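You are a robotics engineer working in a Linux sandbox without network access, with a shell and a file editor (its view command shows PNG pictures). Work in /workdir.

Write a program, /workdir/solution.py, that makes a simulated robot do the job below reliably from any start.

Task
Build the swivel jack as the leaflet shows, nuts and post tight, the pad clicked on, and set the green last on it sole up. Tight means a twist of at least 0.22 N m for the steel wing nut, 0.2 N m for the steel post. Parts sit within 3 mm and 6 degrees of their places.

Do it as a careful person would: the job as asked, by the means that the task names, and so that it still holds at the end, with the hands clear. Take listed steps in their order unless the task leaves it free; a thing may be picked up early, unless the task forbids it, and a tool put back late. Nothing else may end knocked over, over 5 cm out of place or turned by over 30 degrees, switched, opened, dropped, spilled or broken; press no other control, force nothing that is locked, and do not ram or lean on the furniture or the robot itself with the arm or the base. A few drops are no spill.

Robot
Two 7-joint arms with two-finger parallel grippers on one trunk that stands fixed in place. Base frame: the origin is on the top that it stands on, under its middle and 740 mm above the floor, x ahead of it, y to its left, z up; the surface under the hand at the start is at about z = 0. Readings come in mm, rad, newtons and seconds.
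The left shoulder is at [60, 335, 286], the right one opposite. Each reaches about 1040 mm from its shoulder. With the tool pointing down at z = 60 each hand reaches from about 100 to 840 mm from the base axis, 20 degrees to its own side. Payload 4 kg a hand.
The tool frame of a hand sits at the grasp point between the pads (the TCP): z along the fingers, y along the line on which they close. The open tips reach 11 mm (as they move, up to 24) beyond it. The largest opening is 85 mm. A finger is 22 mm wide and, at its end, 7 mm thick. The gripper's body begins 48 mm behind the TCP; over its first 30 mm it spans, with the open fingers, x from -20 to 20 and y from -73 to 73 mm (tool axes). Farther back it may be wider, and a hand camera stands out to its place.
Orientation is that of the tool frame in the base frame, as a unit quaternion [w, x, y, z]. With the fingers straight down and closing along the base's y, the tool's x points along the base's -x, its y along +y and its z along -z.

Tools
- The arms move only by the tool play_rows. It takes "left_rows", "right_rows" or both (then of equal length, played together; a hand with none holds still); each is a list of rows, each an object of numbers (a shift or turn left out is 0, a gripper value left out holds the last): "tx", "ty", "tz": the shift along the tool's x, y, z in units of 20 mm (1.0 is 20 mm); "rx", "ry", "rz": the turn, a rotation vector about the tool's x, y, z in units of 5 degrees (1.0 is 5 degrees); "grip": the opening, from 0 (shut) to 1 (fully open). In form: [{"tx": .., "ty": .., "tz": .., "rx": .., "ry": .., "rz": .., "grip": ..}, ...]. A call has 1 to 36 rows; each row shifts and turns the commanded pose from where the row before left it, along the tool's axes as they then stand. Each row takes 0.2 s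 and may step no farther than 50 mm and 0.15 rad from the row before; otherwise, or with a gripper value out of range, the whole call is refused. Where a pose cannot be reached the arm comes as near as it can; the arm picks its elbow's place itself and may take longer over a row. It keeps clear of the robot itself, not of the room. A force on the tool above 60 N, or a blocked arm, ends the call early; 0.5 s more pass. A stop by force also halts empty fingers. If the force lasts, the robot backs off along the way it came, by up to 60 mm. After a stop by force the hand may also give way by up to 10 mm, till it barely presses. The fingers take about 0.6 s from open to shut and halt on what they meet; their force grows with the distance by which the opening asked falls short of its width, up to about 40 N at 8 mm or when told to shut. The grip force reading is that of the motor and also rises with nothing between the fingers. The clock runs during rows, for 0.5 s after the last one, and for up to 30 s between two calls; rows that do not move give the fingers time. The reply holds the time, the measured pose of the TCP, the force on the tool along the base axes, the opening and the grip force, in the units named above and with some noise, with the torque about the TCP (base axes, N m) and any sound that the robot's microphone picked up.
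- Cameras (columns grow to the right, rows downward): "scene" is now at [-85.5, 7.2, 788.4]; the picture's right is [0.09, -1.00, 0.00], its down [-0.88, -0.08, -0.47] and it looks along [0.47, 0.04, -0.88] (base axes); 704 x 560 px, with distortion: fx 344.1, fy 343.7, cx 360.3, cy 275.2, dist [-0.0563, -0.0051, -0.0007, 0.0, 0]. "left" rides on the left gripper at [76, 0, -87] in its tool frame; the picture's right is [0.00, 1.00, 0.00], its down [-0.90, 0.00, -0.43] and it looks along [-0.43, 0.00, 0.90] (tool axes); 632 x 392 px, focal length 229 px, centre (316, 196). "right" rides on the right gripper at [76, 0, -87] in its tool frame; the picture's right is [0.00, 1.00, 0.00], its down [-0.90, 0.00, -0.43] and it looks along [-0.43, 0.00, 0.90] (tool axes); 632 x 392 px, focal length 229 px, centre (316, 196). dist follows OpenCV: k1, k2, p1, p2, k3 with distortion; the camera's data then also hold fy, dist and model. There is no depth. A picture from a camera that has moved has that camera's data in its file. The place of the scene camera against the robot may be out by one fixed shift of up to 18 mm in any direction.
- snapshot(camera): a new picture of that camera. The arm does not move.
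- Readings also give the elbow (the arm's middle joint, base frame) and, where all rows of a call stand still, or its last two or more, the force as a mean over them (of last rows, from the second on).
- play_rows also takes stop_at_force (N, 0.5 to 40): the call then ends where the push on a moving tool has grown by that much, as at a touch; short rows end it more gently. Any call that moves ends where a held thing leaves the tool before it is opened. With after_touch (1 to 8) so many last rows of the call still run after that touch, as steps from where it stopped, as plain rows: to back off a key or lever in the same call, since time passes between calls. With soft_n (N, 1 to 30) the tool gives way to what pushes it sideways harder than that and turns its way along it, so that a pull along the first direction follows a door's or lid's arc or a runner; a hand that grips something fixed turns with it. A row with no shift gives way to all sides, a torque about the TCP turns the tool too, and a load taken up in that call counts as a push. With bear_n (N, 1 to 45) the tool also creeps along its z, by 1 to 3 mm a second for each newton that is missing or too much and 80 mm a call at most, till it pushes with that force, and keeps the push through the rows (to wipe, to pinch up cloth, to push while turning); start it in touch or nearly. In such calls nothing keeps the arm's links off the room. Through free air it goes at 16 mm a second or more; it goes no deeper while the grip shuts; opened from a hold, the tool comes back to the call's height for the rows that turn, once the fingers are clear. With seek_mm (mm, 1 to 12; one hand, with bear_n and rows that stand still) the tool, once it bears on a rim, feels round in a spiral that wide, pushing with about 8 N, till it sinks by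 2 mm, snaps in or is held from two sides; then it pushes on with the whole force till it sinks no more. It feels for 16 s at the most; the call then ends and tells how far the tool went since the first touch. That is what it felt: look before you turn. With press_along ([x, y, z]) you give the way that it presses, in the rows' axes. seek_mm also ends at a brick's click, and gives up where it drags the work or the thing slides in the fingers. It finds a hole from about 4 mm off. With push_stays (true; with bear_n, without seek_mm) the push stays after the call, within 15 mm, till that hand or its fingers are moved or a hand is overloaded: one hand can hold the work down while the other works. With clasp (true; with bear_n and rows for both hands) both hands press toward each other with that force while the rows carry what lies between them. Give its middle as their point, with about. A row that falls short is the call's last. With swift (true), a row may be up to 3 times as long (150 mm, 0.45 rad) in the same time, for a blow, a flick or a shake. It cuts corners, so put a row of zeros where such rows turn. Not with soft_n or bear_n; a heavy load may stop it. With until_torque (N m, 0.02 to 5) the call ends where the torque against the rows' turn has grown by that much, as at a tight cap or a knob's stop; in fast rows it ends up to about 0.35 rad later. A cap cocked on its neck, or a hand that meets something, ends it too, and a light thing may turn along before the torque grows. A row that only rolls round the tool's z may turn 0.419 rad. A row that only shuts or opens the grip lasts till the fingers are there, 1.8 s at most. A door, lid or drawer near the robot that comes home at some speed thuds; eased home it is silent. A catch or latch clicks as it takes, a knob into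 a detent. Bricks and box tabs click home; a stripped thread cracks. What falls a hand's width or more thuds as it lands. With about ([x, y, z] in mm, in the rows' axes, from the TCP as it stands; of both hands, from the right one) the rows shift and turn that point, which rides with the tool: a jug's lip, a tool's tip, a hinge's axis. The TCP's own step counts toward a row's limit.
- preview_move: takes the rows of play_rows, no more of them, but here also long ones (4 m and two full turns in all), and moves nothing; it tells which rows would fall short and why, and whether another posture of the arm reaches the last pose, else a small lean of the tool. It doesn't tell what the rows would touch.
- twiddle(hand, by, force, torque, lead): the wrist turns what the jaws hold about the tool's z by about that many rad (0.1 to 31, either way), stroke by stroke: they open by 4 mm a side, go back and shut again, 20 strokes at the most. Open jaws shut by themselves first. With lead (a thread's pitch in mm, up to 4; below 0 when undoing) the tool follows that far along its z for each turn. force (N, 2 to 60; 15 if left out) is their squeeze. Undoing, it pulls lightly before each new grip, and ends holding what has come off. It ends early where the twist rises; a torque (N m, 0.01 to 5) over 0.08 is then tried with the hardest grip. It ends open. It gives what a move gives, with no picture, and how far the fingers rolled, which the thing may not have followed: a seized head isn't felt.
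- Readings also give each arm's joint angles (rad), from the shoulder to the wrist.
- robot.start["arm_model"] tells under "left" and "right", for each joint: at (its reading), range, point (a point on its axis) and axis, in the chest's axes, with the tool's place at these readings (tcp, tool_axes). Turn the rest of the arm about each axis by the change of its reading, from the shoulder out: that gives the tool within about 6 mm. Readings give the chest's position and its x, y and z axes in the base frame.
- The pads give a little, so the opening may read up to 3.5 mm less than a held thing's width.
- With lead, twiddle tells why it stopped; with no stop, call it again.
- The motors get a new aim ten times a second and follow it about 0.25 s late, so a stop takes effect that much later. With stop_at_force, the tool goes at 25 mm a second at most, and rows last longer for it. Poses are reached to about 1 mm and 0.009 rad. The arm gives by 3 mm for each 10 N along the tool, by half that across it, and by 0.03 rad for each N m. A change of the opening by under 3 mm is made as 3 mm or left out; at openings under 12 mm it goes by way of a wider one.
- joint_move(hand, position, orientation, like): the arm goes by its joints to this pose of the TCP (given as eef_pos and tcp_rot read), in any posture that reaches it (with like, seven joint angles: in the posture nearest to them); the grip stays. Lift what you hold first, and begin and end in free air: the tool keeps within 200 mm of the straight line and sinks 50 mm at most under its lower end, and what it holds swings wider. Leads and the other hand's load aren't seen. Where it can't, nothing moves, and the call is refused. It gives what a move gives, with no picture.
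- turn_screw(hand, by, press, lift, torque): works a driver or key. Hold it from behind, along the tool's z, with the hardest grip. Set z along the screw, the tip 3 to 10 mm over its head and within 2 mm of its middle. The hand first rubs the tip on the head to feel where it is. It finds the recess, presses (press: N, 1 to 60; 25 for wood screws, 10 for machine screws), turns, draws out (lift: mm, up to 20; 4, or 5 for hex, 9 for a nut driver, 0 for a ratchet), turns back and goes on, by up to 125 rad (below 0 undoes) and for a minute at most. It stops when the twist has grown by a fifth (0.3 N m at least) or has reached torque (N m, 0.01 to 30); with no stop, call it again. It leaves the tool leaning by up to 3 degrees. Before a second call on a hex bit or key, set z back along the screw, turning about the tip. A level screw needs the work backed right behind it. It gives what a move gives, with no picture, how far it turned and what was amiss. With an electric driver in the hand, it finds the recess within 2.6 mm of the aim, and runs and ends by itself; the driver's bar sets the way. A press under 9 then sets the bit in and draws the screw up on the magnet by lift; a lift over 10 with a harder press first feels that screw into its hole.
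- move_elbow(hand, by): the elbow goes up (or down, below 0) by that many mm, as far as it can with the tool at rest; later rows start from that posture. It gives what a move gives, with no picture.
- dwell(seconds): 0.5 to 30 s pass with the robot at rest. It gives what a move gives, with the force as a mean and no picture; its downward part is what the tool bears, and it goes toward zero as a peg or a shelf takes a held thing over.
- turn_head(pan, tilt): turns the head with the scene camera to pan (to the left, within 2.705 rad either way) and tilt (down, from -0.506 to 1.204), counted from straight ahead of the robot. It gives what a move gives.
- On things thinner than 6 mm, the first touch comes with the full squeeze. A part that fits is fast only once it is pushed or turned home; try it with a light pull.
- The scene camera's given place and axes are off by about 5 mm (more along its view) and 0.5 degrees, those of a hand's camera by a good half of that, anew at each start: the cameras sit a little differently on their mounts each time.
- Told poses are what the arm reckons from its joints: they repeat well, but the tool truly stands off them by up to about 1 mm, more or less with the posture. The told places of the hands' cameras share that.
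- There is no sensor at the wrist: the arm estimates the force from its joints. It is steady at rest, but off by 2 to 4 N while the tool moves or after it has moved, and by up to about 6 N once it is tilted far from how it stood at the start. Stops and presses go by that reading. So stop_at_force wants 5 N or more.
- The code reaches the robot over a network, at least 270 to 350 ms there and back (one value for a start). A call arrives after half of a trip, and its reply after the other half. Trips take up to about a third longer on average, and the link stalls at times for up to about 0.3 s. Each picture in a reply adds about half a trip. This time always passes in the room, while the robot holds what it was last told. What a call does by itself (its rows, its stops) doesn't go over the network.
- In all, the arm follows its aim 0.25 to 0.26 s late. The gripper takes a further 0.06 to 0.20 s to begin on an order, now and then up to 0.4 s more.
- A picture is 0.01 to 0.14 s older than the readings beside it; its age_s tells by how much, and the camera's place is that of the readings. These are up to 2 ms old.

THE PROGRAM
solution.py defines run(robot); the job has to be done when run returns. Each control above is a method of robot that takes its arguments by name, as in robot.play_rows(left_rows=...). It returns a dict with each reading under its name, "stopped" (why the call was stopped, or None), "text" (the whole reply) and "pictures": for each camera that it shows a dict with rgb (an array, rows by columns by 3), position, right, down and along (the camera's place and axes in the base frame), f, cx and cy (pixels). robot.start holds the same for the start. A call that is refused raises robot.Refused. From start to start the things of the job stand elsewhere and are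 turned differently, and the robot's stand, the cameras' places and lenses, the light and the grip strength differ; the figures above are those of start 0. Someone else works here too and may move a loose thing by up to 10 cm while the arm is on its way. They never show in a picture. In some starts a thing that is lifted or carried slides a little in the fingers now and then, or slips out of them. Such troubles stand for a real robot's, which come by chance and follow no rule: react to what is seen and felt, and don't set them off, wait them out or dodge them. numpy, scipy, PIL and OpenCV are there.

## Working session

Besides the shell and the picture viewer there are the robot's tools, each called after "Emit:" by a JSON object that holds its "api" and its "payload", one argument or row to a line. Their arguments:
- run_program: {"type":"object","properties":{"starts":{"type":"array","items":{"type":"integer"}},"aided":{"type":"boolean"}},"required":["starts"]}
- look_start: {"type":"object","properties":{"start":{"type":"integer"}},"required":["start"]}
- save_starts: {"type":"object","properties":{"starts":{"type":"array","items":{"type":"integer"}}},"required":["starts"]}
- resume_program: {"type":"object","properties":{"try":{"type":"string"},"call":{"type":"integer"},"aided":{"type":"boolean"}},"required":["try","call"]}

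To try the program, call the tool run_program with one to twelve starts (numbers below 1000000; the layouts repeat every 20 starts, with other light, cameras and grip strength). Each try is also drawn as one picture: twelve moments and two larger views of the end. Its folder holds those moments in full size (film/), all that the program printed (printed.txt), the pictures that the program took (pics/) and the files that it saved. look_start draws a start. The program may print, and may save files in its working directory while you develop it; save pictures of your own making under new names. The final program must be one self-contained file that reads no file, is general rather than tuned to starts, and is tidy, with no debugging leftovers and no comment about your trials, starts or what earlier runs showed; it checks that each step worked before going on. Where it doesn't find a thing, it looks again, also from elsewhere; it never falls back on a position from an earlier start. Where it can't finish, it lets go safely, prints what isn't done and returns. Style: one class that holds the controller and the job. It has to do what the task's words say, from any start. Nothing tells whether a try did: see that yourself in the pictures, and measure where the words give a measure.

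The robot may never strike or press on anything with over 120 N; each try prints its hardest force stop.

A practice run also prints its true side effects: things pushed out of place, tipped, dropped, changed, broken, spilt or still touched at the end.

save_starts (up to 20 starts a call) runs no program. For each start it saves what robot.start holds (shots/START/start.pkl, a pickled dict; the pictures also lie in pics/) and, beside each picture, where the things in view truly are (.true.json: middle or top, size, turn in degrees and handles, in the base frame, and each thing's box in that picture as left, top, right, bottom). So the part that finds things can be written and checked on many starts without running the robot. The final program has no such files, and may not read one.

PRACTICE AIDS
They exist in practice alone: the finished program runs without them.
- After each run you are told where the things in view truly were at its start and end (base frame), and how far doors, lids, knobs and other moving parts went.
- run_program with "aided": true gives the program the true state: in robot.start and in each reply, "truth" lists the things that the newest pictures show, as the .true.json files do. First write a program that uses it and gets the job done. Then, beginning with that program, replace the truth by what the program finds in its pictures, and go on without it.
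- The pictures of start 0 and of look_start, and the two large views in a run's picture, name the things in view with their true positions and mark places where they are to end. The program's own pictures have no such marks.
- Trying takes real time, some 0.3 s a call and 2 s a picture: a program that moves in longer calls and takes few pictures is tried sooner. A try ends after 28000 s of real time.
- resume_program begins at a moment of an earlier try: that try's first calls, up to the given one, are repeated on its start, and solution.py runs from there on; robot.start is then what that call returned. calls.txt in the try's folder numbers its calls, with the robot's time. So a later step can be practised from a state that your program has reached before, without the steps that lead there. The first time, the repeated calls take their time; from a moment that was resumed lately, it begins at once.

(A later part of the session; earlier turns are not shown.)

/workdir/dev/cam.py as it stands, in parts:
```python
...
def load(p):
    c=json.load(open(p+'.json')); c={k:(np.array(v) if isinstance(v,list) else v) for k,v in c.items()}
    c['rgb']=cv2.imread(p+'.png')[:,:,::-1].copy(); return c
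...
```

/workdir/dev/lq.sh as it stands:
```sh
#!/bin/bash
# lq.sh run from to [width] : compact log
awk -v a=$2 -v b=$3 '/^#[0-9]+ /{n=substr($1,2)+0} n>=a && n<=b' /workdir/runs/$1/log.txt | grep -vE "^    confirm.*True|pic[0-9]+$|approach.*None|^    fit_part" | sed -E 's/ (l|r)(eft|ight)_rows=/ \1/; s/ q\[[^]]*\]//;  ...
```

View /workdir/view/leaflet.png

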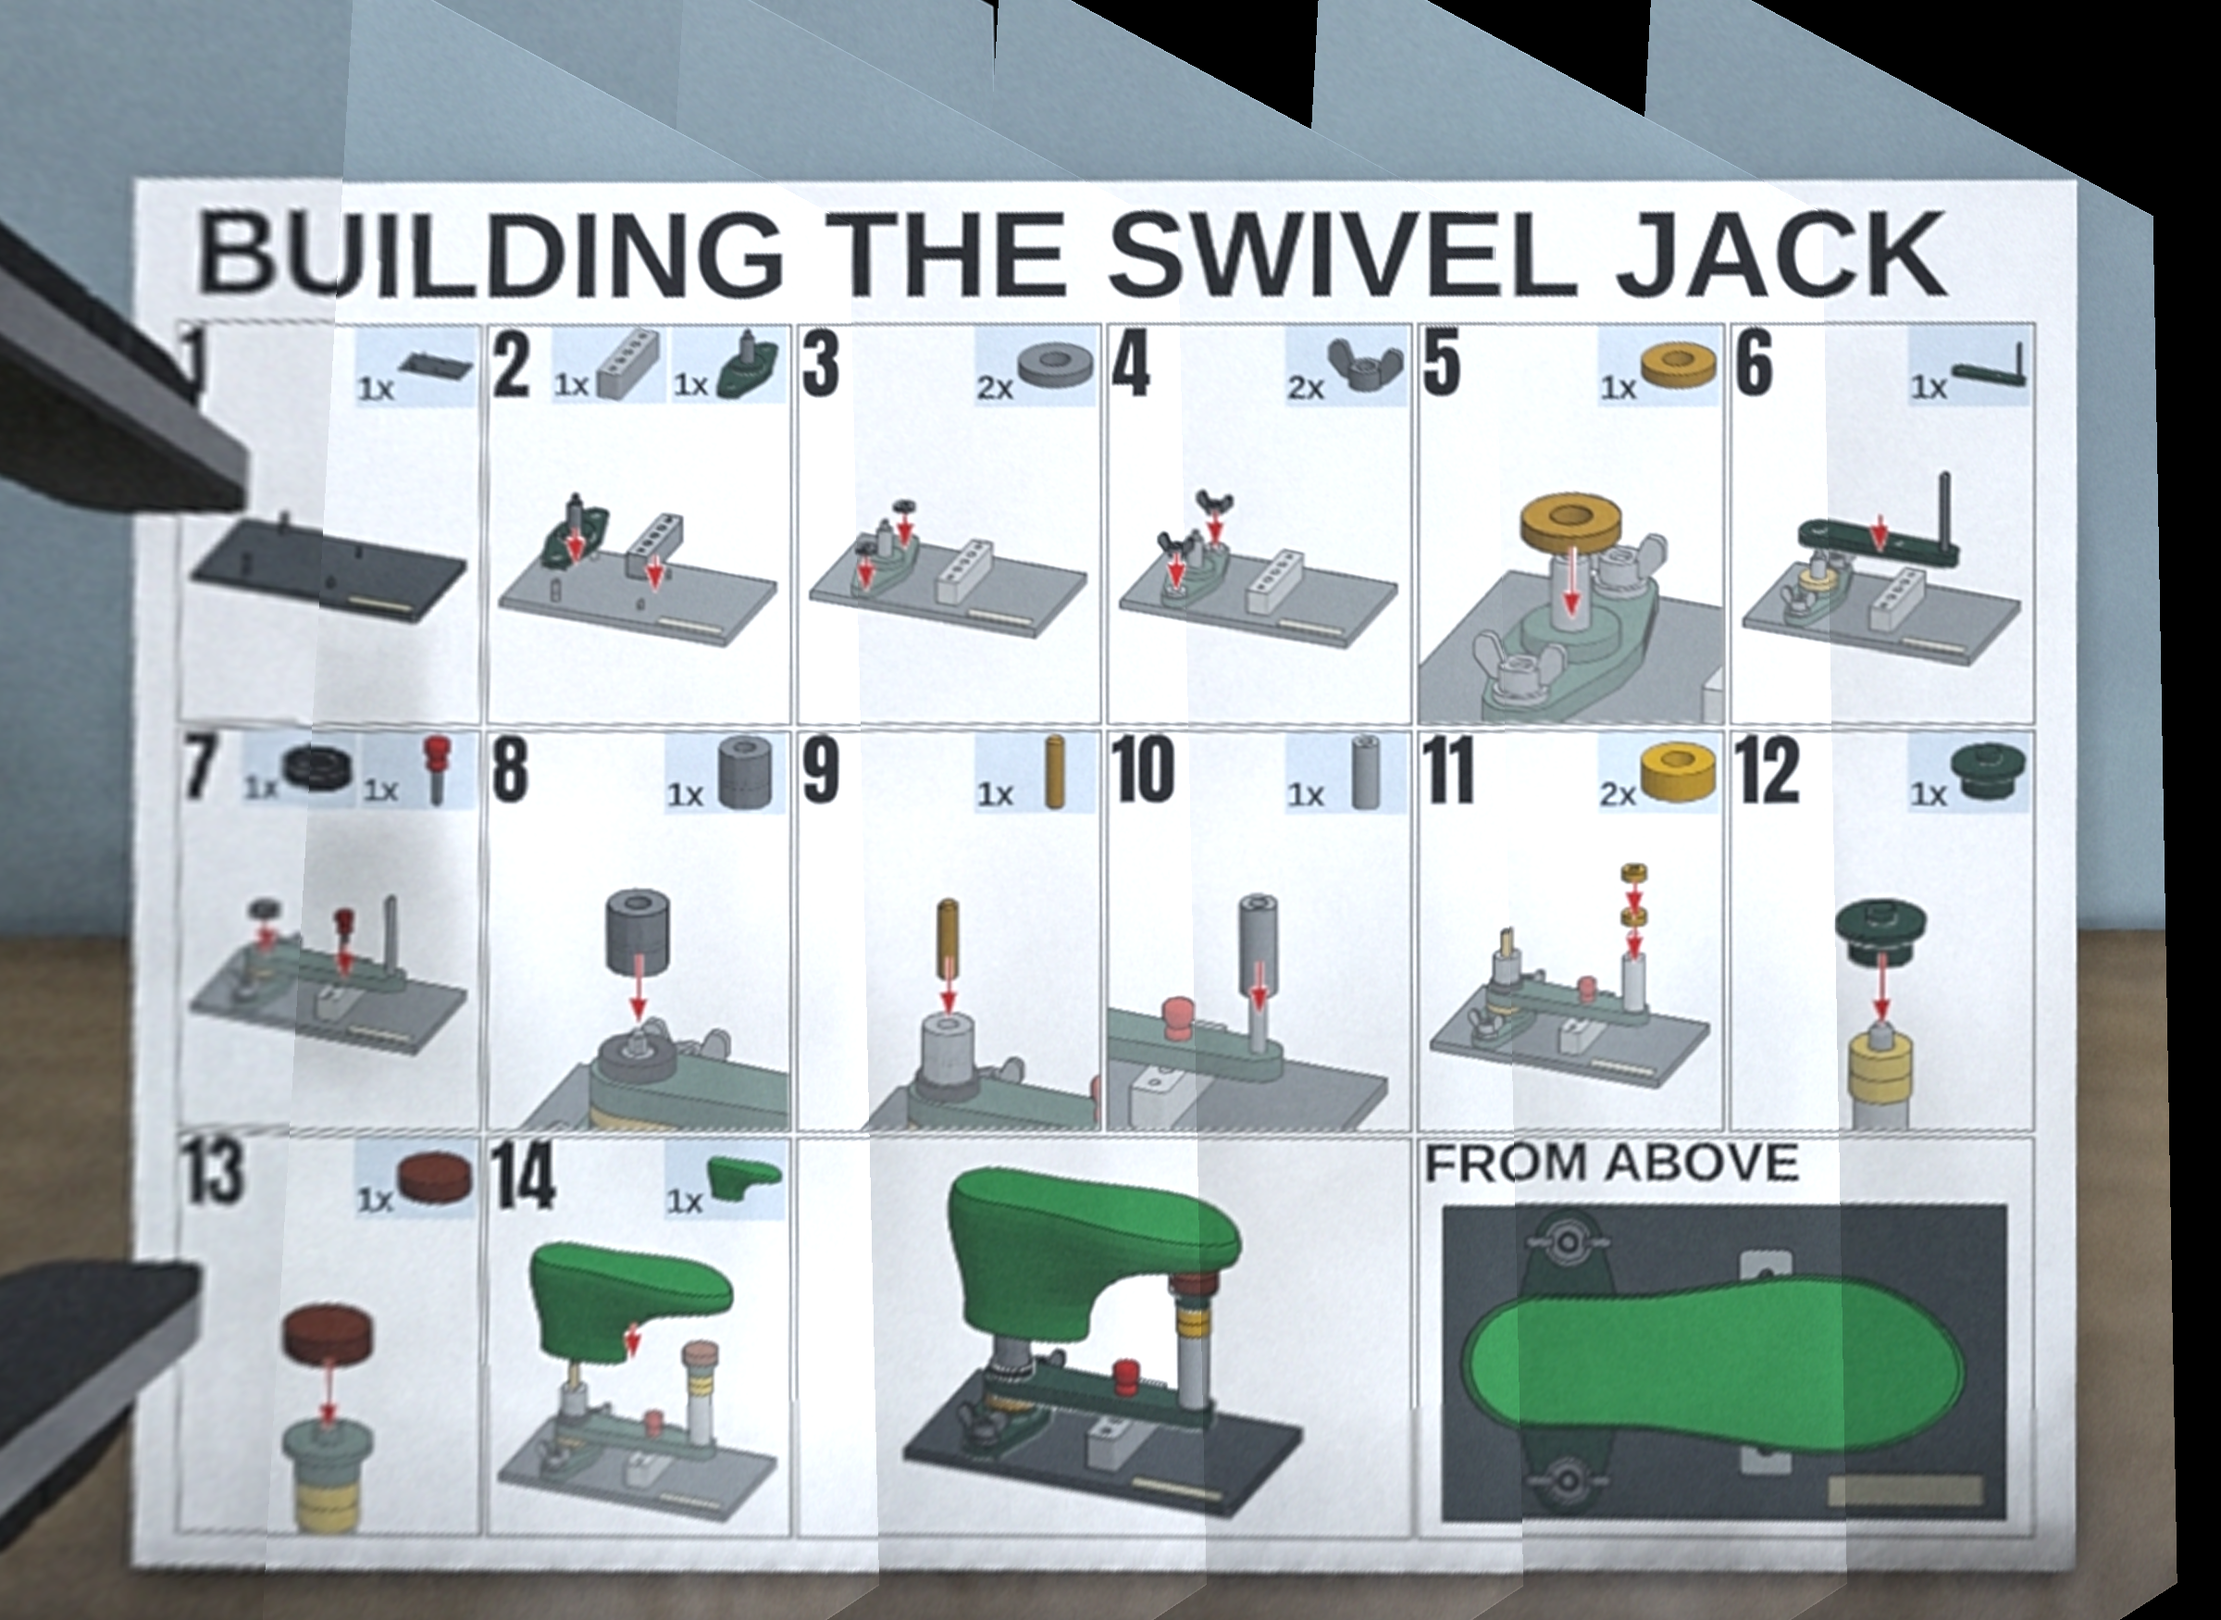

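```bash
cd /workdir; grep -h "regard" runs/014_start*/log.txt | sort | cut -c1-110; grep -h "regard pad" runs/012*/log.txt runs/013*/log.txt; grep -h -i "pad" shots/*/pics/*.true.json | head -3; python3 - <<'E'
import json,glob
for f in sorted(glob.glob('shots/*/pics/*.true.json')):
  for x in json.load(open(f))['things']:
    if 'pad' in x['name']: print(f,{k:v for k,v in x.items() if k!='box'})
E
```

```text
    regard bearing ring moved [ 0.2 -0.2  0.1] turn [-0.   1.1  0. ] sup 0.43
    regard bearing ring moved [-0.   0.5  0.2] turn [0.  0.9 0. ] sup 0.47
    regard bearing ring moved [-0.1 -0.   0.1] turn [-0.   1.1  0. ] sup 0.50
    regard bearing ring moved [0.6 0.6 0.2] turn [-0.   1.1  0. ] sup 0.31
    regard brass pin moved [ 1.4 -0.3  0.1] turn [ 0.  -0.3  0. ] sup 0.40
    regard brass pin moved [-0.5 -0.   1.4] turn [-0.  -3.7 -0. ] sup 0.63
    regard brass pin moved [-1.7 -0.1  1.7] turn [ 0.  -3.1 -0. ] sup 0.59
    regard brass pin moved [0.6 0.4 1.1] turn [-0.  -1.4 -0. ] sup 0.73
    regard collar moved [ 0.  -0.3  0.1] turn [-0.   1.4  0. ] sup 0.50
    regard collar moved [-1.7  0.2  4.8] turn [-0.  -0.9 -0. ] sup 0.48
    regard collar moved [0.4 0.2 0.1] turn [-0.   0.5  0. ] sup 0.38
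    regard collar moved [0.4 0.3 0.1] turn [ 0.   0.5 -0. ] sup 0.32
    regard index block moved [ 0.9 -0.4 -0.1] turn [-0.   0.9 -0. ] sup 0.49
    regard index block moved [ 1.4 -0.2 -0.1] turn [-0.   0.4 -0. ] sup 0.38
    regard index block moved [ 2.2  0.  -0.1] turn [-0.   0.9 -0. ] sup 0.51
    regard index block moved [1.  0.1 0.2] turn [0.  0.4 0. ] sup 0.43
    regard index pin moved [ 0.5  0.2 -0. ] turn [ 0.  -0.1  0. ] sup 0.65
    regard index pin moved [ 0.8 -0.5  0.1] turn [ 0.  -0.6  0. ] sup 0.51
    regard index pin moved [-0.1 -0.3  0.1] turn [-0.   0.2 -0. ] sup 0.61
    regard index pin moved [-0.4 -0.   0. ] turn [-0.   0.1 -0. ] sup 0.57
    regard index pin moved [-1.9  0.2  4. ] turn [-0. -1.  0.] sup 0.62
    regard index pin moved [-3.4 -0.1  4.9] turn [-0.  -0.5  0. ] sup 0.52
    regard index pin moved [4.  0.4 2.2] turn [0.  3.2 0. ] sup 0.72
    regard pad moved [-3.2 -0.4  6.5] turn [ 0.  -2.4  0. ] sup 0.56
    regard pad moved [-4.  -0.4  6.4] turn [-0.  -2.9 -0. ] sup 0.69
    regard post moved [-1.   0.4  3.8] turn [ 0.  -0.3  0. ] sup 0.39
    regard post moved [-1.2 -0.4  3.1] turn [-0.   0.6  0. ] sup 0.65
    regard post moved [-1.4 -0.5  3.6] turn [-0.  -0.7 -0. ] sup 0.52
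    regard post moved [-1.9  0.2  3.9] turn [-0.   0.3 -0. ] sup 0.40
    regard saddle moved [ 0.4  0.  -0. ] turn [ 0.  -0.1 -0. ] sup 0.53
    regard saddle moved [-0.5  0.1  0.1] turn [ 0.   0.3 -0. ] sup 0.33
    regard saddle moved [0.8 0.2 0.1] turn [0.  0.7 0. ] sup 0.50
    regard saddle moved [1.9 0.3 0.1] turn [-0.   0.5 -0. ] sup 0.31
    regard sleeve moved [ 0.3 -0.4  0.3] turn [-0.  -0.2  0. ] sup 0.58
    regard sleeve moved [-0.3 -0.6  0.1] turn [-0.  -0.6 -0. ] sup 0.42
    regard sleeve moved [-1.5 -0.6  3.4] turn [-0.   0.1 -0. ] sup 0.61
    regard sleeve moved [0.5 0.1 0.8] turn [ 0.1 -0.4 -0.1] sup 0.64
    regard spacer moved [ 1.  -0.3  0.1] turn [ 0.   0.2 -0. ] sup 0.50
    regard spacer moved [-1.5 -0.2  4.8] turn [ 0.  -1.5  0. ] sup 0.48
    regard spacer moved [-1.6 -0.3  3. ] turn [ 0.   0.5 -0. ] sup 0.65
    regard spacer moved [-2.1 -0.1  4.4] turn [-0. -0. -0.] sup 0.50
    regard spacer moved [-2.2  0.1  4.9] turn [-0.  -0.1  0. ] sup 0.44
    regard spacer moved [-3.3 -0.   5.5] turn [-0.   0.3 -0. ] sup 0.40
    regard spacer moved [0.4 0.2 0.1] turn [-0.   0.1 -0. ] sup 0.47
    regard spacer moved [1.1 0.4 0.1] turn [-0.   0.2  0. ] sup 0.41
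    regard spindle foot moved [ 0.1 -0.3  2.4] turn [0.1 0.6 0.1] sup 0.42
    regard spindle foot moved [-0.4 -0.3  0.6] turn [ 0.  -0.9 -0.1] sup 0.30
    regard spindle foot moved [-1.1  0.1  0.6] turn [-0.   0.9  0.1] sup 0.37
    regard spindle foot moved [-1.9  1.3  3.6] turn [-0.1  0.2 -0.2] sup 0.37
    regard swivel arm moved [ 0.8 -0.3  3.3] turn [ 0.  -0.2  0.1] sup 0.43
    regard swivel arm moved [-0.6  0.3  2. ] turn [-0.   0.1 -0.1] sup 0.42
    regard swivel arm moved [-0.7  0.2  1.2] turn [ 0.  -0.5 -0.1] sup 0.42
    regard swivel arm moved [0.1 0.6 1.9] turn [-0.  -1.4 -0.2] sup 0.34
    regard washer moved [ 0.9 -0.5  0.1] turn [ 0.   0.4 -0. ] sup 0.55
    regard washer moved [ 1.  -0.3  0. ] turn [ 0.  0. -0.] sup 0.26
    regard washer moved [ 1.1 -0.2  0.1] turn [-0.   0.4  0. ] sup 0.44
    regard washer moved [ 1.1 -0.4  0.1] turn [-0.   0.4  0. ] sup 0.62
    regard washer moved [ 1.7 -0.   0.1] turn [ 0.   0.5 -0. ] sup 0.52
    regard washer moved [0.5 0.  0. ] turn [-0.   0.1  0. ] sup 0.48
    regard washer moved [1.4 0.2 0.1] turn [ 0.   0.3 -0. ] sup 0.67
    regard washer moved [1.9 0.5 0.1] turn [ 0.   0.2 -0. ] sup 0.42
    regard wing nut moved [ 1.  -0.1  0.1] turn [-0.  -0.5  0. ] sup 0.50
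    regard wing nut moved [ 1.  -0.1  0.1] turn [-0.  -0.6  0. ] sup 0.55
    regard wing nut moved [-0.2  0.  -0. ] turn [-0.  -0.4  0. ] sup 0.45
    regard wing nut moved [-0.5  0.3 -0. ] turn [-0.  -0.3  0. ] sup 0.39
    regard wing nut moved [0.5 0.  0. ] turn [-0.  -0.3  0. ] sup 0.66
```

```bash
cd /workdir; grep -E "=====|FAILED" runs/014_start1/log.txt | cut -c1-100; n=$(grep -n "could not be tightened" runs/014_start1/log.txt | head -1 | cut -d: -f1); sed -n "$((n-22)),$((n+8))p" runs/014_start1/log.txt | cut -c1-260
```

```text
===== survey  done at call 34 t 55.2
===== fit_part index block done at call 52 t 95.8
===== fit_part spindle foot done at call 67 t 117.3
===== fit_part washer done at call 83 t 138.9
===== fit_part washer done at call 108 t 175.9
===== fit_part wing nut done at call 214 t 392.7
FAILED the wing nut could not be tightened
===== fit_part wing nut done at call 268 t 485.5
===== fit_part bearing ring done at call 287 t 526.4
===== fit_part swivel arm done at call 307 t 580.1
===== fit_part collar done at call 324 t 617.4
FAILED the index pin was not found
===== fit_part post done at call 570 t 1186.3
===== fit_part brass pin done at call 598 t 1255.3
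===== fit_part sleeve done at call 617 t 1296.5
===== fit_part spacer done at call 634 t 1326.4
FAILED the spacer was not found
FAILED the saddle was not found
#246 c0 pic37
    regard wing nut moved [ 1.  -0.1  0.1] turn [-0.  -0.6  0. ] sup 0.55
    refit_bed [-0.  -0.2 -0.2] yaw-0.02 sup0.57 True
    refit thread [-0.2  0.  -0. ] sup0.30
#248 t456 c0  right_rows=12 p[303.0, 283.4, 119.3] F[0.6, 0.2, 0.8] M[-0.13, 0.15, 0.12] w37.8 g42.1 q[1.1, 1.0, -0.2, 0.8, 0.1, 1.3, -0.2] 
#249 c0 pic38
#251 t460 c0  right_rows=12 p[304.1, 282.8, 119.0] F[0.9, 0.4, 1.0] M[-0.03, 0.1, 0.1] w37.8 g43.4 q[1.0, 1.1, -0.5, 0.8, 0.4, 1.3, 1.2] 
    pinpoint moved [-0.5  0.  -0. ] share(tool) [ 0.2 -0.5  0. ] sup0.36
#252 t461 c0  right_rows=3 p[304.0, 283.5, 85.0] F[0.5, -0.3, 1.1] M[0.06, 0.04, 0.14] w37.8 g42.9 q[1.0, 1.1, -0.5, 0.8, 0.4, 1.3, 1.2] 
#253 t464 c0  right_rows=8 stop_at_force=7 p[303.4, 283.7, 82.0] F[0.3, -0.6, 1.8] M[-0.04, 0.05, 0.1] w37.8 g42.6 q[1.0, 1.1, -0.4, 0.8, 0.4, 1.3, 1.2] stopped in row 8 (right hand): FORCE
    lower h=10.2 of 11 off(tool) [ 0.2 -0.3]
#254 t469 c0  right_rows=18 bear_n=5 p[304.0, 283.4, 81.4] F[2.3, -1.6, 4.5] M[-0.25, 0.36, 0.23] w37.8 g42.9 q[1.3, 1.0, 0.2, 0.9, -0.2, 1.2, -1.6] 
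#255 t470 c0  right_rows=1 p[304.0, 283.4, 81.4] F[3.7, -0.6, 1.6] M[-0.21, 0.33, 0.18] w37.8 g42.4 q[1.3, 1.0, 0.2, 0.9, -0.2, 1.2, -1.6] 
#256 t471 c0  right_rows=1 p[304.0, 283.4, 81.4] F[4.3, 0.7, -1.3] M[-0.18, 0.3, 0.19] w37.8 g42.7 q[1.3, 1.0, 0.2, 0.9, -0.2, 1.2, -1.6] 
#257 t472 c0  right_rows=1 p[303.9, 283.4, 81.4] F[4.8, 1.9, -4.1] M[-0.14, 0.27, 0.19] w37.8 g42.4 q[1.3, 1.0, 0.2, 0.9, -0.2, 1.2, -1.6] 
#258 t473 c0  right_rows=1 p[303.9, 283.4, 81.5] F[5.2, 3.1, -6.9] M[-0.11, 0.25, 0.19] w37.8 g42.4 q[1.3, 1.0, 0.2, 0.9, -0.2, 1.2, -1.6] 
#259 t474 c0  right_rows=1 p[303.9, 283.4, 81.5] F[5.7, 4.4, -9.7] M[-0.08, 0.21, 0.19] w37.8 g42.0 q[1.3, 1.0, 0.2, 0.9, -0.2, 1.2, -1.6] 
#260 t475 c0  right_rows=1 p[303.9, 283.4, 81.5] F[5.1, 2.6, -5.6] M[-0.14, 0.24, 0.19] w37.8 g42.3 q[1.3, 1.0, 0.2, 0.9, -0.2, 1.2, -1.6] 
    holds_fast right -> True 
   TRUE engaged {'centre': [304.0, 283.0, 55.0], 'yaw': 60.0, 'tilt': 0, 'foot_top_z': [45.0, 66.0]}
#262 t480 c0  right_rows=10 p[303.6, 284.3, 88.4] F[0.9, 0.1, 0.4] M[-0.11, 0.18, 0.24] w45.6 g0.0 q[0.9, 1.2, -0.9, 0.8, 0.8, 1.4, 1.1] 
#264 t482 c0  right_rows=1 p[303.2, 284.0, 88.9] F[0.6, 0.3, 0.2] M[-0.06, 0.11, 0.16] w0.0 g34.5 q[0.9, 1.2, -0.9, 0.8, 0.8, 1.4, 1.1] 
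FAILED the wing nut could not be tightened
   height est 9.613649870452235 time 7.100000000000023
   TRUE tight {'centre': [304.0, 283.0, 55.0], 'yaw': 60.0, 'tilt': 0, 'foot_top_z': [45.0, 66.0]}
    screw_on right . [ 303.8  283.8   71.8  -47.  -173.8    0. ] -> True 
#266 t484 c0  right_rows=1 p[303.3, 283.8, 89.2] F[0.7, 1.0, 0.6] M[-0.15, 0.08, 0.17] w47.2 g0.0 q[0.9, 1.2, -0.9, 0.8, 0.8, 1.4, 1.1] 
#267 t486 c0  right_rows=3 p[303.1, 284.0, 145.4] F[-0.2, 0.3, 0.4] M[0.03, 0.07, 0.07] w47.2 g0.0 q[0.9, 1.1, -0.9, 0.8, 0.8, 1.5, 1.1] 
#268 c0 pic39
    refit_bed [-0.4  0.2  0.2] yaw-0.02 sup0.56 True
    refit wing nut [-0.3  0.1 -0. ] sup0.24
```

```bash
cd /workdir; dev/lq.sh 014_start1 325 400 190 | head -90
```

```text
#326 t622 r16 p[358.0,-134.1,118.5] F[1.2,0.4,-0.2] Mz0.14 w84.6 
#329 t626 r9 p[409.3,-173.7,108.7] F[-0.6,-1.1,0.1] Mz-0.21 w84.6 
 approach <index pin [360.7 -141.1 21. 22.8 87.9 -22.9] s0.47> . -> <plan right c7.4 at[407.9 -174.2 43. ] lean43 slant49 open36> 
#332 t631 r15 sf=9 p[407.6,-173.8,41.7] F[0.7,-1.1,0.4] Mz-0.17 w35.9 
#333 t633 r1 p[407.7,-173.9,42.5] F[1.5,-0.5,1.3] Mz-0.13 w17.9 
#334 t634 r3 p[407.7,-173.9,82.3] F[-1.6,-1.7,-1.3] Mz-0.44 w17.9 
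 take -> True 
#336 t641 r29 p[232.9,197.1,153.8] F[1.3,0.0,0.7] Mz0.41 w17.9 
 regard index pin moved [4. 0.4 2.2] turn [0. 3.2 0. ] sup 0.72
 refit_bed [1.2 0.6 0.2] yaw-0.00 sup0.56 True
 refit swivel arm [-0.2 -0.1 0. ] sup0.41
#338 t643 r3 p[234.6,196.6,121.2] F[1.0,0.2,0.3] Mz0.4 w17.9 
#339 t646 r12 sf=9 p[233.4,197.4,108.4] F[1.8,0.8,0.9] Mz0.28 w17.9 r10 FORCE
 lower h=19.2 of 30 off(tool) [11.8 -0.2]
#340 t647 r1 p[233.4,197.3,110.0] F[2.3,1.1,-0.8] Mz0.3 w17.9 
#341 t664 r3 bear_n=14 seek_mm=4 p[237.2,194.1,107.8] F[0.8,-0.6,11.2] Mz0.3 w17.6 the right tool went since the first touch: [3.8,-3.3,-0.4]
#342 t665 r1 p[237.2,194.2,107.8] F[1.2,1.0,8.2] Mz0.35 w17.6 
#343 t682 r3 bear_n=14 seek_mm=4 p[238.2,197.8,107.7] F[-3.2,-3.1,9.2] Mz0.21 w17.6 the right tool went since the first touch: [1.1,3.5,-0.1]
 slide_in right . [234.1 197.2 89.2 -169.2 -0.1 -61.3] -> False 
#344 t685 r9 p[240.9,197.6,147.6] F[0.5,0.5,-1.4] Mz0.33 w17.6 
 shun right [234.1 197.2 89.2 -169.2 -0.1 -61.3] -> None 
#346 t686 r1 p[235.8,197.4,153.6] F[1.5,0.2,-0.6] Mz0.25 w17.6 
 regard index pin moved [-0.1 -0.3 0.1] turn [-0. 0.2 -0. ] sup 0.61
 refit_bed [0.3 -0.1 -0. ] yaw-0.05 sup0.57 True
 refit swivel arm [0.4 ] sup0.13
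#348 t688 r3 p[235.3,196.9,121.5] F[1.1,0.8,0.2] Mz0.34 w17.6 
#349 t690 r12 sf=9 p[235.1,196.9,121.3] F[1.0,0.8,1.5] Mz0.24 w17.6 r7 FORCE
 lower h=32.0 of 30 off(tool) [21.1 -0.1]
#350 t691 r1 p[235.0,196.8,123.4] F[1.4,0.6,0.0] Mz0.3 w17.6 
#351 t702 r3 bear_n=14 seek_mm=4 p[240.4,194.0,107.2] F[1.4,1.4,0.6] Mz0.4 w17.6 the right tool went since the first touch: [5.5,-2.9,-14.3] r3 it sank and bears again,or is held from two si
#352 t703 r1 p[240.4,194.2,109.3] F[1.3,1.4,-1.4] Mz0.36 w17.6 
#353 t720 r3 bear_n=14 seek_mm=4 p[244.4,194.1,106.7] F[0.9,12.4,3.7] Mz0.39 w17.6 the right tool went since the first touch: [4.0,-0.3,-0.5]
 slide_in right . [234.4 196.8 89.3 169.4 -0.1 60.9] -> False 
#354 t723 r9 p[247.1,188.1,147.3] F[0.3,0.9,-1.1] Mz0.14 w17.9 
 shun right [234.4 196.8 89.3 169.4 -0.1 60.9] -> None 
#356 t732 r36 p[281.0,193.4,152.9] F[0.1,-1.1,-0.7] Mz-0.19 w17.9 
 regard index pin moved [-0.4 ] turn [-0. 0.1 -0. ] sup 0.57
 refit_bed [-2.5 -0.5 0. ] yaw0.02 sup0.59 True
 refit swivel arm [0.1 -0.1 -0. ] sup0.11
#358 t734 r3 p[277.3,193.6,121.5] F[0.2,-0.8,1.7] Mz-0.04 w17.9 
#359 t736 r12 sf=9 p[277.8,193.6,121.4] F[-0.3,-0.3,0.9] Mz-0.16 w17.9 r6 FORCE
 lower h=31.8 of 30 off(tool) [19.3 -2.6]
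#360 t737 r1 p[277.2,193.4,123.4] F[0.3,-0.7,-0.9] Mz-0.25 w17.9 
#361 t747 r3 bear_n=14 seek_mm=4 p[284.6,195.1,106.6] F[0.4,-0.9,1.8] Mz-0.22 w17.6 the right tool went since the first touch: [7.3,1.8,-14.9] r3 it sank and bears again,or is held from two 
#362 t748 r1 p[284.8,195.3,108.6] F[0.5,-1.4,0.0] Mz-0.28 w17.6 
#363 t766 r3 bear_n=14 seek_mm=4 p[286.5,196.5,106.0] F[-3.8,-3.7,8.8] Mz-0.2 w17.6 the right tool went since the first touch: [1.6,1.3,-0.2]
 slide_in right . [276.6 195.9 89.6 -0.3 -140.5 -0.1] -> False 
#364 t768 r10 p[289.4,195.8,146.4] F[0.6,-1.0,0.1] Mz-0.27 w17.6 
 shun right [276.6 195.9 89.6 -0.3 -140.5 -0.1] -> None 
#365 t771 move_elbow hand=right by=85.54765654545514 p[289.1,195.9,145.9] F[1.2,-0.4,-0.5] Mz-0.12 w17.6 
#367 t777 r23 p[346.1,-117.4,93.1] F[0.2,-1.6,1.2] Mz-0.09 w17.6 
#368 t780 r9 sf=7 p[346.4,-117.5,69.4] F[1.4,-2.3,2.0] Mz-0.21 w17.6 r9 FORCE
#369 t781 r1 p[346.4,-117.5,69.3] F[1.4,-2.2,1.6] Mz-0.21 w27.3 
#370 t782 r4 p[346.8,-117.5,129.1] F[0.1,-0.5,0.3] Mz-0.2 w27.3 
 put_down right -> None 
#372 t785 r6 p[324.1,-116.9,137.2] F[1.1,0.6,0.5] Mz0.08 w85.0 
#375 t799 r2 p[379.2,-121.0,101.4] F[0.6,0.2,0.9] Mz0.06 w85.0 
 approach <index pin [332. -117.6 21.1 2.9 90. -2.9] s0.38> . -> <plan right c1.0 at[378.9 -120.6 37.3] lean90 slant0 open36> 
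#378 t804 r14 sf=9 p[378.1,-120.8,36.6] F[-0.2,0.5,1.1] Mz0.2 w36.3 
#379 t805 r1 p[378.6,-120.5,37.0] F[-0.1,-0.1,0.7] Mz0.18 w17.6 
#380 t807 r3 p[379.1,-120.4,77.0] F[1.1,-0.1,-1.5] Mz0.18 w17.6 
 take -> True 
#382 t808 r1 p[344.5,-116.4,72.7] F[1.4,0.0,0.3] Mz0.15 w17.6 
#383 t809 r3 p[344.7,-116.2,42.8] F[0.1,0.2,0.7] Mz0.2 w17.6 
#384 t812 r7 sf=6 p[344.8,-115.5,37.0] F[0.8,0.7,1.2] Mz0.14 w17.6 
 lower h=0.4 of 4 off(tool) [-0.1 0.8]
 set_down right . [344.7 -116.3 36.6 0. 180. 0. ] -> True 
#385 t813 r1 p[344.7,-115.7,37.1] F[0.8,0.6,1.1] Mz0.08 w27.3 
#386 t814 r3 p[344.8,-116.2,80.5] F[0.9,0.7,-0.7] Mz0.11 w27.3 
#388 t816 r1 p[353.8,-115.4,118.3] F[1.1,0.5,1.3] Mz0.08 w85.0 
#391 t820 r7 p[355.5,-114.4,102.7] F[1.1,0.2,-0.6] Mz-0.09 w85.0 
 approach <index pin [298.6 -115.6 21.1 -0.4 90. 0.6] s0.42> . -> <plan right c5.5 at[355.9 -115. 37.6] lean43 slant47 open36> 
#394 t825 r15 sf=9 p[356.6,-115.3,37.2] F[1.3,-1.4,2.3] Mz-0.17 w35.5 
#395 t826 r1 p[356.7,-115.3,37.3] F[1.5,-1.4,2.5] Mz-0.17 w17.6 
#396 t828 r3 p[356.3,-115.2,78.3] F[0.7,-1.1,-0.9] Mz-0.2 w17.6 
 take -> True 
#398 t834 r26 p[238.4,196.6,155.1] F[1.1,0.5,0.3] Mz0.34 w17.6 
 regard index pin moved [-3.4 -0.1 4.9] turn [-0. -0.5 0. ] sup 0.52
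 refit_bed [1. 0.6 0.3] yaw0.04 sup0.40 True
 refit swivel arm [1.3 -0.2 0. ] sup0.08
#400 t836 r3 p[235.2,196.6,123.8] F[1.5,1.2,0.5] Mz0.35 w17.6 
```

```bash
cd /workdir; grep -h -B2 -A2 "seek_mm" runs/014_start[056]/log.txt | grep -E "seek_mm|lower|slide_in" | sed -E 's/ q\[[^]]*\]//; s/ M\[[^]]*\]//; s/the right tool went since the first touch//; s/the left tool went since the first touch//; s/ +/ /g' | cut -c1-170 | head -40; grep -E "=====|FAILED" runs/014_start5/log.txt | cut -c1-100 | head -8
```

```text
 lower h=12.3 of 12 off(tool) [-2.8 -0.2]
#48 t97 c0 left_rows=3 bear_n=14 seek_mm=4 p[253.1, 45.1, 51.1] F[1.0, 1.6, -2.1] w24.0 g39.4 : [1.9, -0.1, -10.1] stopped in row 3 (left hand): it sank and bears again, 
 slide_in left . [ 250.8 45. 49.1 -178.9 0. 19.4] -> True 
 lower h=8.6 of 17 off(tool) [-0.3 0.4]
#400 t786 c0 left_rows=3 bear_n=14 seek_mm=4 p[250.8, 132.2, 87.3] F[-1.0, 2.0, 1.5] w30.8 g38.4 : [-0.3, -0.3, -2.1] stopped in row 3 (left hand): it sank and bears agai
 slide_in left . [250.8 131.8 86.6 155.6 90. -0.6] -> True 
 lower h=31.0 of 39 off(tool) [-7.8 -0.1]
#544 t773 c0 right_rows=3 bear_n=14 seek_mm=4 p[255.7, 231.6, 67.8] F[-2.0, -0.3, 1.9] w38.9 g40.7 : [2.0, -1.5, -29.7] stopped in row 3 (right hand): it sank and bears a
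 slide_in right . [ 253.8 232.2 66.5 -169.8 44.8 19.5] -> True 
 lower h=8.9 of 17 off(tool) [-1.6 0. ]
#581 t849 c0 right_rows=3 bear_n=14 seek_mm=4 p[251.5, 232.1, 88.0] F[-0.5, -0.4, 1.4] w31.9 g40.3 : [0.9, -1.7, -4.7] stopped in row 3 (right hand): it sank and bears ag
 slide_in right . [ 251. 233.8 87.1 -173.6 46.2 2.1] -> True 
 lower h=13.1 of 12 off(tool) [-0.6 -0. ]
#48 t95 c0 left_rows=3 bear_n=14 seek_mm=4 p[302.4, 95.1, 50.5] F[-0.1, 0.8, 4.1] w24.0 g43.6 : [1.9, 1.2, -10.2] stopped in row 3 (left hand): it sank and bears again, o
 slide_in left . [301. 93.9 48.1 180. 0. -0.7] -> True 
 lower h=30.0 of 39 off(tool) [-1.3 0.4]
#333 t560 c0 left_rows=3 bear_n=14 seek_mm=4 p[302.6, 182.3, 64.5] F[-0.5, 1.9, 0.3] w38.7 g41.6 : [0.7, -1.3, -2.1] stopped in row 3 (left hand): it sank and bears again
 slide_in left . [301.9 183.2 64. 165.9 68.8 -1.5] -> True 
 lower h=9.6 of 17 off(tool) [ 0.2 -0.2]
#365 t611 c0 left_rows=3 bear_n=14 seek_mm=4 p[302.3, 183.6, 89.1] F[-0.2, 0.0, 1.2] w30.7 g44.2 : [0.8, 1.2, -7.5] stopped in row 3 (left hand): it sank and bears again,
 slide_in left . [302.4 181.6 86.7 142.3 109.6 -0.7] -> True 
===== survey  done at call 34 t 56.2
===== fit_part index block done at call 51 t 98.9
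===== fit_part spindle foot done at call 67 t 123.8
===== fit_part washer done at call 136 t 204.2
FAILED the washer could not be picked up
FAILED the wing nut could not be picked up
===== fit_part wing nut done at call 530 t 740.4
===== fit_part bearing ring done at call 547 t 776.5
```

```bash
cd /workdir; dev/lq.sh 014_start5 68 175 175 | head -110
```

```text
#69 t128 l8 p[280.3,537.1,104.0] F[0.2,-1.3,1.2] Mz-0.15 w85.3 
 approach <washer [273.6 534.7 20. -2.5] s0.46> . -> <plan left c2.5 at[279.9 536.4 39.5] lean24 slant24 open40> 
#72 t133 l14 sf=9 p[279.6,535.7,38.9] F[0.1,-0.8,1.7] Mz-0.04 w40.3 
#73 t134 l1 p[279.8,535.5,40.1] F[-0.3,-1.9,5.5] Mz-0.59 w20.3 
#74 t135 l3 p[279.2,536.1,79.3] F[0.8,-0.5,-2.0] Mz-0.16 w20.3 
 take -> True 
#75 t137 move_elbow hand=left by=151.01655437676476 p[279.6,536.0,79.5] F[0.4,0.9,-1.4] Mz-0.1 w20.3 left hand out of reach,approached as far as the arm can: row 1
#77 t141 l10 p[204.3,232.8,101.1] F[-0.5,-0.6,1.8] Mz-0.06 w20.3 
 regard washer moved [1.7 -0. 0.1] turn [0. 0.5 -0. ] sup 0.52
 refit_bed [0.1 0.2 0.2] yaw-0.19 sup0.57 True
 refit thread [0.2 ] sup0.28
#79 t143 l3 p[202.4,233.8,69.6] F[0.9,1.6,2.6] Mz0.04 w20.3 
#80 t145 l6 sf=9 p[202.8,233.6,67.0] F[-0.1,1.3,8.6] Mz0.04 w20.3 
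 lower h=15.1 of 15 off(tool) [-6. -0.6]
#81 t146 l1 p[202.9,233.4,67.0] F[-0.6,3.4,8.6] Mz0.09 w20.3 
#82 t149 l1 p[201.7,233.0,66.9] F[-0.4,1.6,1.8] Mz0.09 w29.3 
#83 t150 l3 p[201.9,232.2,111.9] F[0.8,-1.0,-0.1] Mz-0.1 w29.3 
 refit_bed [-0. -0. 0.] yaw0.05 sup0.63 True
 refit washer [-0.2 ] sup0.12
#85 t154 move_elbow hand=left by=131.19181693585023 p[201.8,232.4,111.6] F[0.9,1.0,-0.1] Mz0.07 w29.3 
#87 t156 l2 p[204.5,233.3,152.6] F[-0.7,-1.2,-1.3] Mz-0.12 w84.7 
 refit_bed [0.3 -0.1 -0.2] yaw0.10 sup0.65 True
 refit washer [-0.1 ] sup0.14
 seated <washer [197.6 232.9 32.1 -14.9] s0.46> left [197.8 233.1 32.3 -15.1] -> False 
#90 t160 l9 p[400.6,560.0,290.9] F[-2.2,-0.9,-0.3] Mz0.12 w84.7 
#91.0 preview_move {'right_rows': 21} right hand would fall short: row 19,20 (row 19: the arm would meet the other arm; short by 18.0 mm and 0.0 rad; another posture of the ar
#92.0 preview_move {'right_rows': 23} right hand would fall short: row 21,22 (row 21: the arm would meet the other arm; short by 17.0 mm and 0.0 rad; another posture of the ar
#93.0 preview_move {'right_rows': 25} right hand would fall short: row 19,20,21,22,23,24,25 (row 19: the arm would meet the other arm; short by 12.0 mm and 0.0 rad; another po
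 shun right [197.6 232.9 57.2 -173.9 46.6 -0. ] -> None 
#94.3 preview_move {'right_rows': 21} right hand would fall short: row 19,20 (row 19: the arm would meet the other arm; short by 18.0 mm and 0.017 rad; another posture of the 
#95.0 preview_move {'right_rows': 23} right hand would fall short: row 21,22 (row 21: the arm would meet the other arm; short by 15.0 mm and 0.017 rad; another posture of the 
#96.0 preview_move {'right_rows': 25} right hand would fall short: row 19,20,21,22,23,24,25 (row 19: the arm would meet the other arm; short by 12.0 mm and 0.0 rad; another po
 shun right [197.6 232.9 57.2 -180. ] -> None 
#97.4 preview_move {'right_rows': 21} right hand would fall short: row 19,20 (row 19: the arm would meet the other arm; short by 18.0 mm and 0.017 rad; another posture of the 
#98.0 preview_move {'right_rows': 23} right hand would fall short: row 21,22 (row 21: the arm would meet the other arm; short by 15.0 mm and 0.017 rad; another posture of the 
#99.0 preview_move {'right_rows': 25} right hand would fall short: row 19,20,21,22,23,24,25 (row 19: the arm would meet the other arm; short by 12.0 mm and 0.017 rad; another 
 shun right [197.6 232.9 57.2 -173.9 -46.6 -0. ] -> None 
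#100.5 preview_move {'right_rows': 24} right hand would fall short: row 22,23,24 (row 22: the arm would meet the other arm; short by 15.0 mm and 0.052 rad; another posture of 
#101.0 preview_move {'right_rows': 24} right hand would fall short: row 22,23,24 (row 22: the arm would meet the other arm; short by 15.0 mm and 0.052 rad; another posture of 
#102.0 preview_move {'right_rows': 28} right hand would fall short: row 21,22,23,24,25,26,27,28 (row 21: the arm would meet the other arm; short by 22.0 mm and 0.07 rad; anoth
 shun right [197.6 232.9 57.2 68.9 166.3 0. ] -> None 
#103.5 preview_move {'right_rows': 27} right hand would fall short: row 25,26,27 (row 25: the arm would meet the other arm; short by 15.0 mm and 0.07 rad; another posture of t
#104.0 preview_move {'right_rows': 28} right hand would fall short: row 26,27,28 (row 26: the arm would meet the other arm; short by 14.0 mm and 0.052 rad; another posture of 
#105.0 preview_move {'right_rows': 31} right hand would fall short: row 24,25,26,27,28,29,30,31 (row 24: the arm would meet the other arm; short by 25.0 mm and 0.105 rad; anot
 shun right [197.6 232.9 57.2 23.5 178.5 0. ] -> None 
#106.6 preview_move {'right_rows': 31} right hand would fall short: row 29,30,31 (row 29: the arm would meet the other arm; short by 14.0 mm and 0.07 rad; another posture of t
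#107.0 preview_move {'right_rows': 32} right hand would fall short: row 30,31,32 (row 30: the arm would meet the other arm; short by 14.0 mm and 0.07 rad; another posture of t
#108.0 preview_move {'right_rows': 35} right hand would fall short: row 28,29,30,31,32,33,34,35 (row 28: the arm would meet the other arm; short by 10.0 mm and 0.052 rad; anot
 shun right [197.6 232.9 57.2 -23.5 178.5 0. ] -> None 
#109.6 preview_move {'right_rows': 21} right hand would fall short: row 19,20 (row 19: the arm would meet the other arm; short by 18.0 mm and 0.0 rad; another posture of the a
#110.0 preview_move {'right_rows': 23} right hand would fall short: row 21,22 (row 21: the arm would meet the other arm; short by 16.0 mm and 0.0 rad; another posture of the a
#111.0 preview_move {'right_rows': 25} right hand would fall short: row 19,20,21,22,23,24,25 (row 19: the arm would meet the other arm; short by 14.0 mm and 0.0 rad; another p
 shun right [197.6 232.9 57.2 -166.3 68.9 -0. ] -> None 
#112.7 preview_move {'right_rows': 21} right hand would fall short: row 19,20 (row 19: the arm would meet the other arm; short by 18.0 mm and 0.017 rad; another posture of the
#113.0 preview_move {'right_rows': 23} right hand would fall short: row 21,22 (row 21: the arm would meet the other arm; short by 15.0 mm and 0.017 rad; another posture of the
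#114.0 preview_move {'right_rows': 25} right hand would fall short: row 19,20,21,22,23,24,25 (row 19: the arm would meet the other arm; short by 12.0 mm and 0.0 rad; another p
 shun right [197.6 232.9 57.2 -180. ] -> None 
#116 t178 l6 p[229.3,536.2,104.5] F[1.4,2.3,0.6] Mz0.05 w84.7 
 spot -> None <washer [155.4 216.8 0. 0.7] s0.22>
#118.4 preview_move {'left_rows': 10} left hand would fall short: row 6,7 (row 6: joint 4 at its end (1 is at the shoulder); short by 19.0 mm and 0.035 rad; another posture of
 shun left [206.9 235.6 51.1 165.5 21.8 -53.8] -> None 
#119 t181 move_elbow hand=left by=135.23449455759072 p[229.8,536.2,104.7] F[1.2,2.2,0.6] Mz0.05 w85.3 left hand out of reach,approached as far as the arm can: row 1
#121 t182 l2 p[230.1,534.5,104.5] F[-0.4,1.8,0.3] Mz0.15 w84.7 
 approach <washer [223.5 534.8 20. -0.8] s0.45> . -> <plan left c2.5 at[230.1 534.8 39.5] lean24 slant24 open40> 
#124 t187 l15 sf=9 p[230.1,534.1,38.8] F[-0.1,1.2,2.5] Mz0.09 w40.3 
#125 t189 l1 p[230.2,534.1,39.2] F[-0.2,0.7,2.9] Mz0.06 w22.0 
#126 t190 l3 p[230.6,535.0,79.4] F[-1.1,-0.7,-1.1] Mz-0.13 w22.0 
 take -> True 
#127 t192 move_elbow hand=left by=126.43116068726275 p[230.6,535.0,78.9] F[2.3,-1.5,-0.7] Mz-0.15 w22.0 left hand out of reach,approached as far as the arm can: row 1
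#129 t195 l7 p[204.5,231.1,103.1] F[-0.5,0.3,0.0] Mz-0.01 w22.0 
 regard washer moved [0.5 ] turn [-0. 0.1 0. ] sup 0.48
 refit_bed [-0.5 0.5 -0.1] yaw-0.07 sup0.62 True
 refit thread [0.2 -0.2 -0. ] sup0.33
#131 t198 l3 p[203.6,231.2,70.3] F[-0.8,0.5,0.9] Mz0.08 w22.0 
#132 t200 l6 sf=9 p[203.8,231.1,64.5] F[0.8,-0.2,0.7] Mz0.05 w22.0 
 lower h=13.4 of 15 off(tool) [-5.2 0.5]
#133 t201 l1 p[203.9,231.5,64.6] F[2.1,-2.8,0.4] Mz0.06 w22.0 
#134 t203 l1 p[203.2,231.8,64.7] F[0.9,0.2,1.6] Mz-0.01 w31.6 
#135 t204 l3 p[203.4,231.8,111.9] F[0.5,-0.4,-1.1] Mz0.0 w31.6 
 refit_bed [-0. 0.1 -0. ] yaw0.01 sup0.61 True
 refit washer [-0.4 -0.1 0. ] sup0.46
 seated <washer [197.2 233.1 32. -14.9] s0.45> left [197.7 233.2 32. -14.9] -> True 
===== fit_part washer done at call 136 t 204.2
#137 t208 move_elbow hand=left by=77.77223819844164 p[203.7,232.0,111.7] F[1.0,0.6,0.1] Mz0.0 w31.6 
#139 t211 l10 p[400.6,560.0,290.3] F[-2.1,0.9,-1.0] Mz0.03 w31.6 
#140.0 preview_move {'right_rows': 21} right hand would fall short: row 19,20 (row 19: the arm would meet the other arm; short by 26.0 mm and 0.017 rad; another posture of the
#141.0 preview_move {'right_rows': 23} right hand would fall short: row 21,22,23 (row 21: the arm would meet the other arm; short by 28.0 mm and 0.017 rad; another posture of 
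#142.0 preview_move {'right_rows': 26} right hand would fall short: row 19,20,21,22,23,24,25,26 (row 19: the arm would meet the other arm; short by 20.0 mm and 0.017 rad; anot
 shun right [155.4 216.8 25.1 -180. ] -> None 
#143.2 preview_move {'right_rows': 29} right hand would fall short: row 27,28,29 (row 27: the arm would meet the other arm; short by 21.0 mm and 0.087 rad; another posture of 
#144.0 preview_move {'right_rows': 30} right hand would fall short: row 28,29,30 (row 28: the arm would meet the other arm; short by 10.0 mm and 0.052 rad; another posture of 
#145.0 preview_move {'right_rows': 34} right hand would fall short: row 26,27,28,29,30,31,32,33,34 (row 26: the arm would meet the other arm; short by 18.0 mm and 0.087 rad; a
 shun right [155.4 216.8 25.1 -0. -180. -0. ] -> None 
#146.2 preview_move {'right_rows': 21} right hand would fall short: row 19,20 (row 19: the arm would meet the other arm; short by 26.0 mm and 0.017 rad; another posture of the
#147.0 preview_move {'right_rows': 23} right hand would fall short: row 21,22,23 (row 21: the arm would meet the other arm; short by 28.0 mm and 0.017 rad; another posture of 
#148.0 preview_move {'right_rows': 26} right hand would fall short: row 19,20,21,22,23,24,25,26 (row 19: the arm would meet the other arm; short by 20.0 mm and 0.017 rad; anot
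 shun right [155.4 216.8 25.1 -180. ] -> None 
#149.3 preview_move {'right_rows': 29} right hand would fall short: row 27,28,29 (row 27: the arm would meet the other arm; short by 21.0 mm and 0.087 rad; another posture of 
#150.0 preview_move {'right_rows': 30} right hand would fall short: row 28,29,30 (row 28: the arm would meet the other arm; short by 10.0 mm and 0.052 rad; another posture of 
#151.0 preview_move {'right_rows': 34} right hand would fall short: row 26,27,28,29,30,31,32,33,34 (row 26: the arm would meet the other arm; short by 18.0 mm and 0.087 rad; a
 shun right [155.4 216.8 25.1 -0. -180. -0. ] -> None 
#152.3 preview_move {'right_rows': 21} right hand would fall short: row 19,20 (row 19: the arm would meet the other arm; short by 26.0 mm and 0.017 rad; another posture of the
#153.0 preview_move {'right_rows': 23} right hand would fall short: row 21,22,23 (row 21: the arm would meet the other arm; short by 28.0 mm and 0.017 rad; another posture of 
#154.0 preview_move {'right_rows': 26} right hand would fall short: row 19,20,21,22,23,24,25,26 (row 19: the arm would meet the other arm; short by 20.0 mm and 0.017 rad; anot
 shun right [155.4 216.8 25.1 -180. ] -> None 
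#155.3 preview_move {'right_rows': 29} right hand would fall short: row 27,28,29 (row 27: the arm would meet the other arm; short by 21.0 mm and 0.087 rad; another posture of 
#156.0 preview_move {'right_rows': 30} right hand would fall short: row 28,29,30 (row 28: the arm would meet the other arm; short by 10.0 mm and 0.052 rad; another posture of 
#157.0 preview_move {'right_rows': 34} right hand would fall short: row 26,27,28,29,30,31,32,33,34 (row 26: the arm would meet the other arm; short by 18.0 mm and 0.087 rad; a
 shun right [155.4 216.8 25.1 -0. -180. -0. ] -> None 
#158.3 preview_move {'right_rows': 21} right hand would fall short: row 19,20 (row 19: the arm would meet the other arm; short by 26.0 mm and 0.017 rad; another posture of the
```

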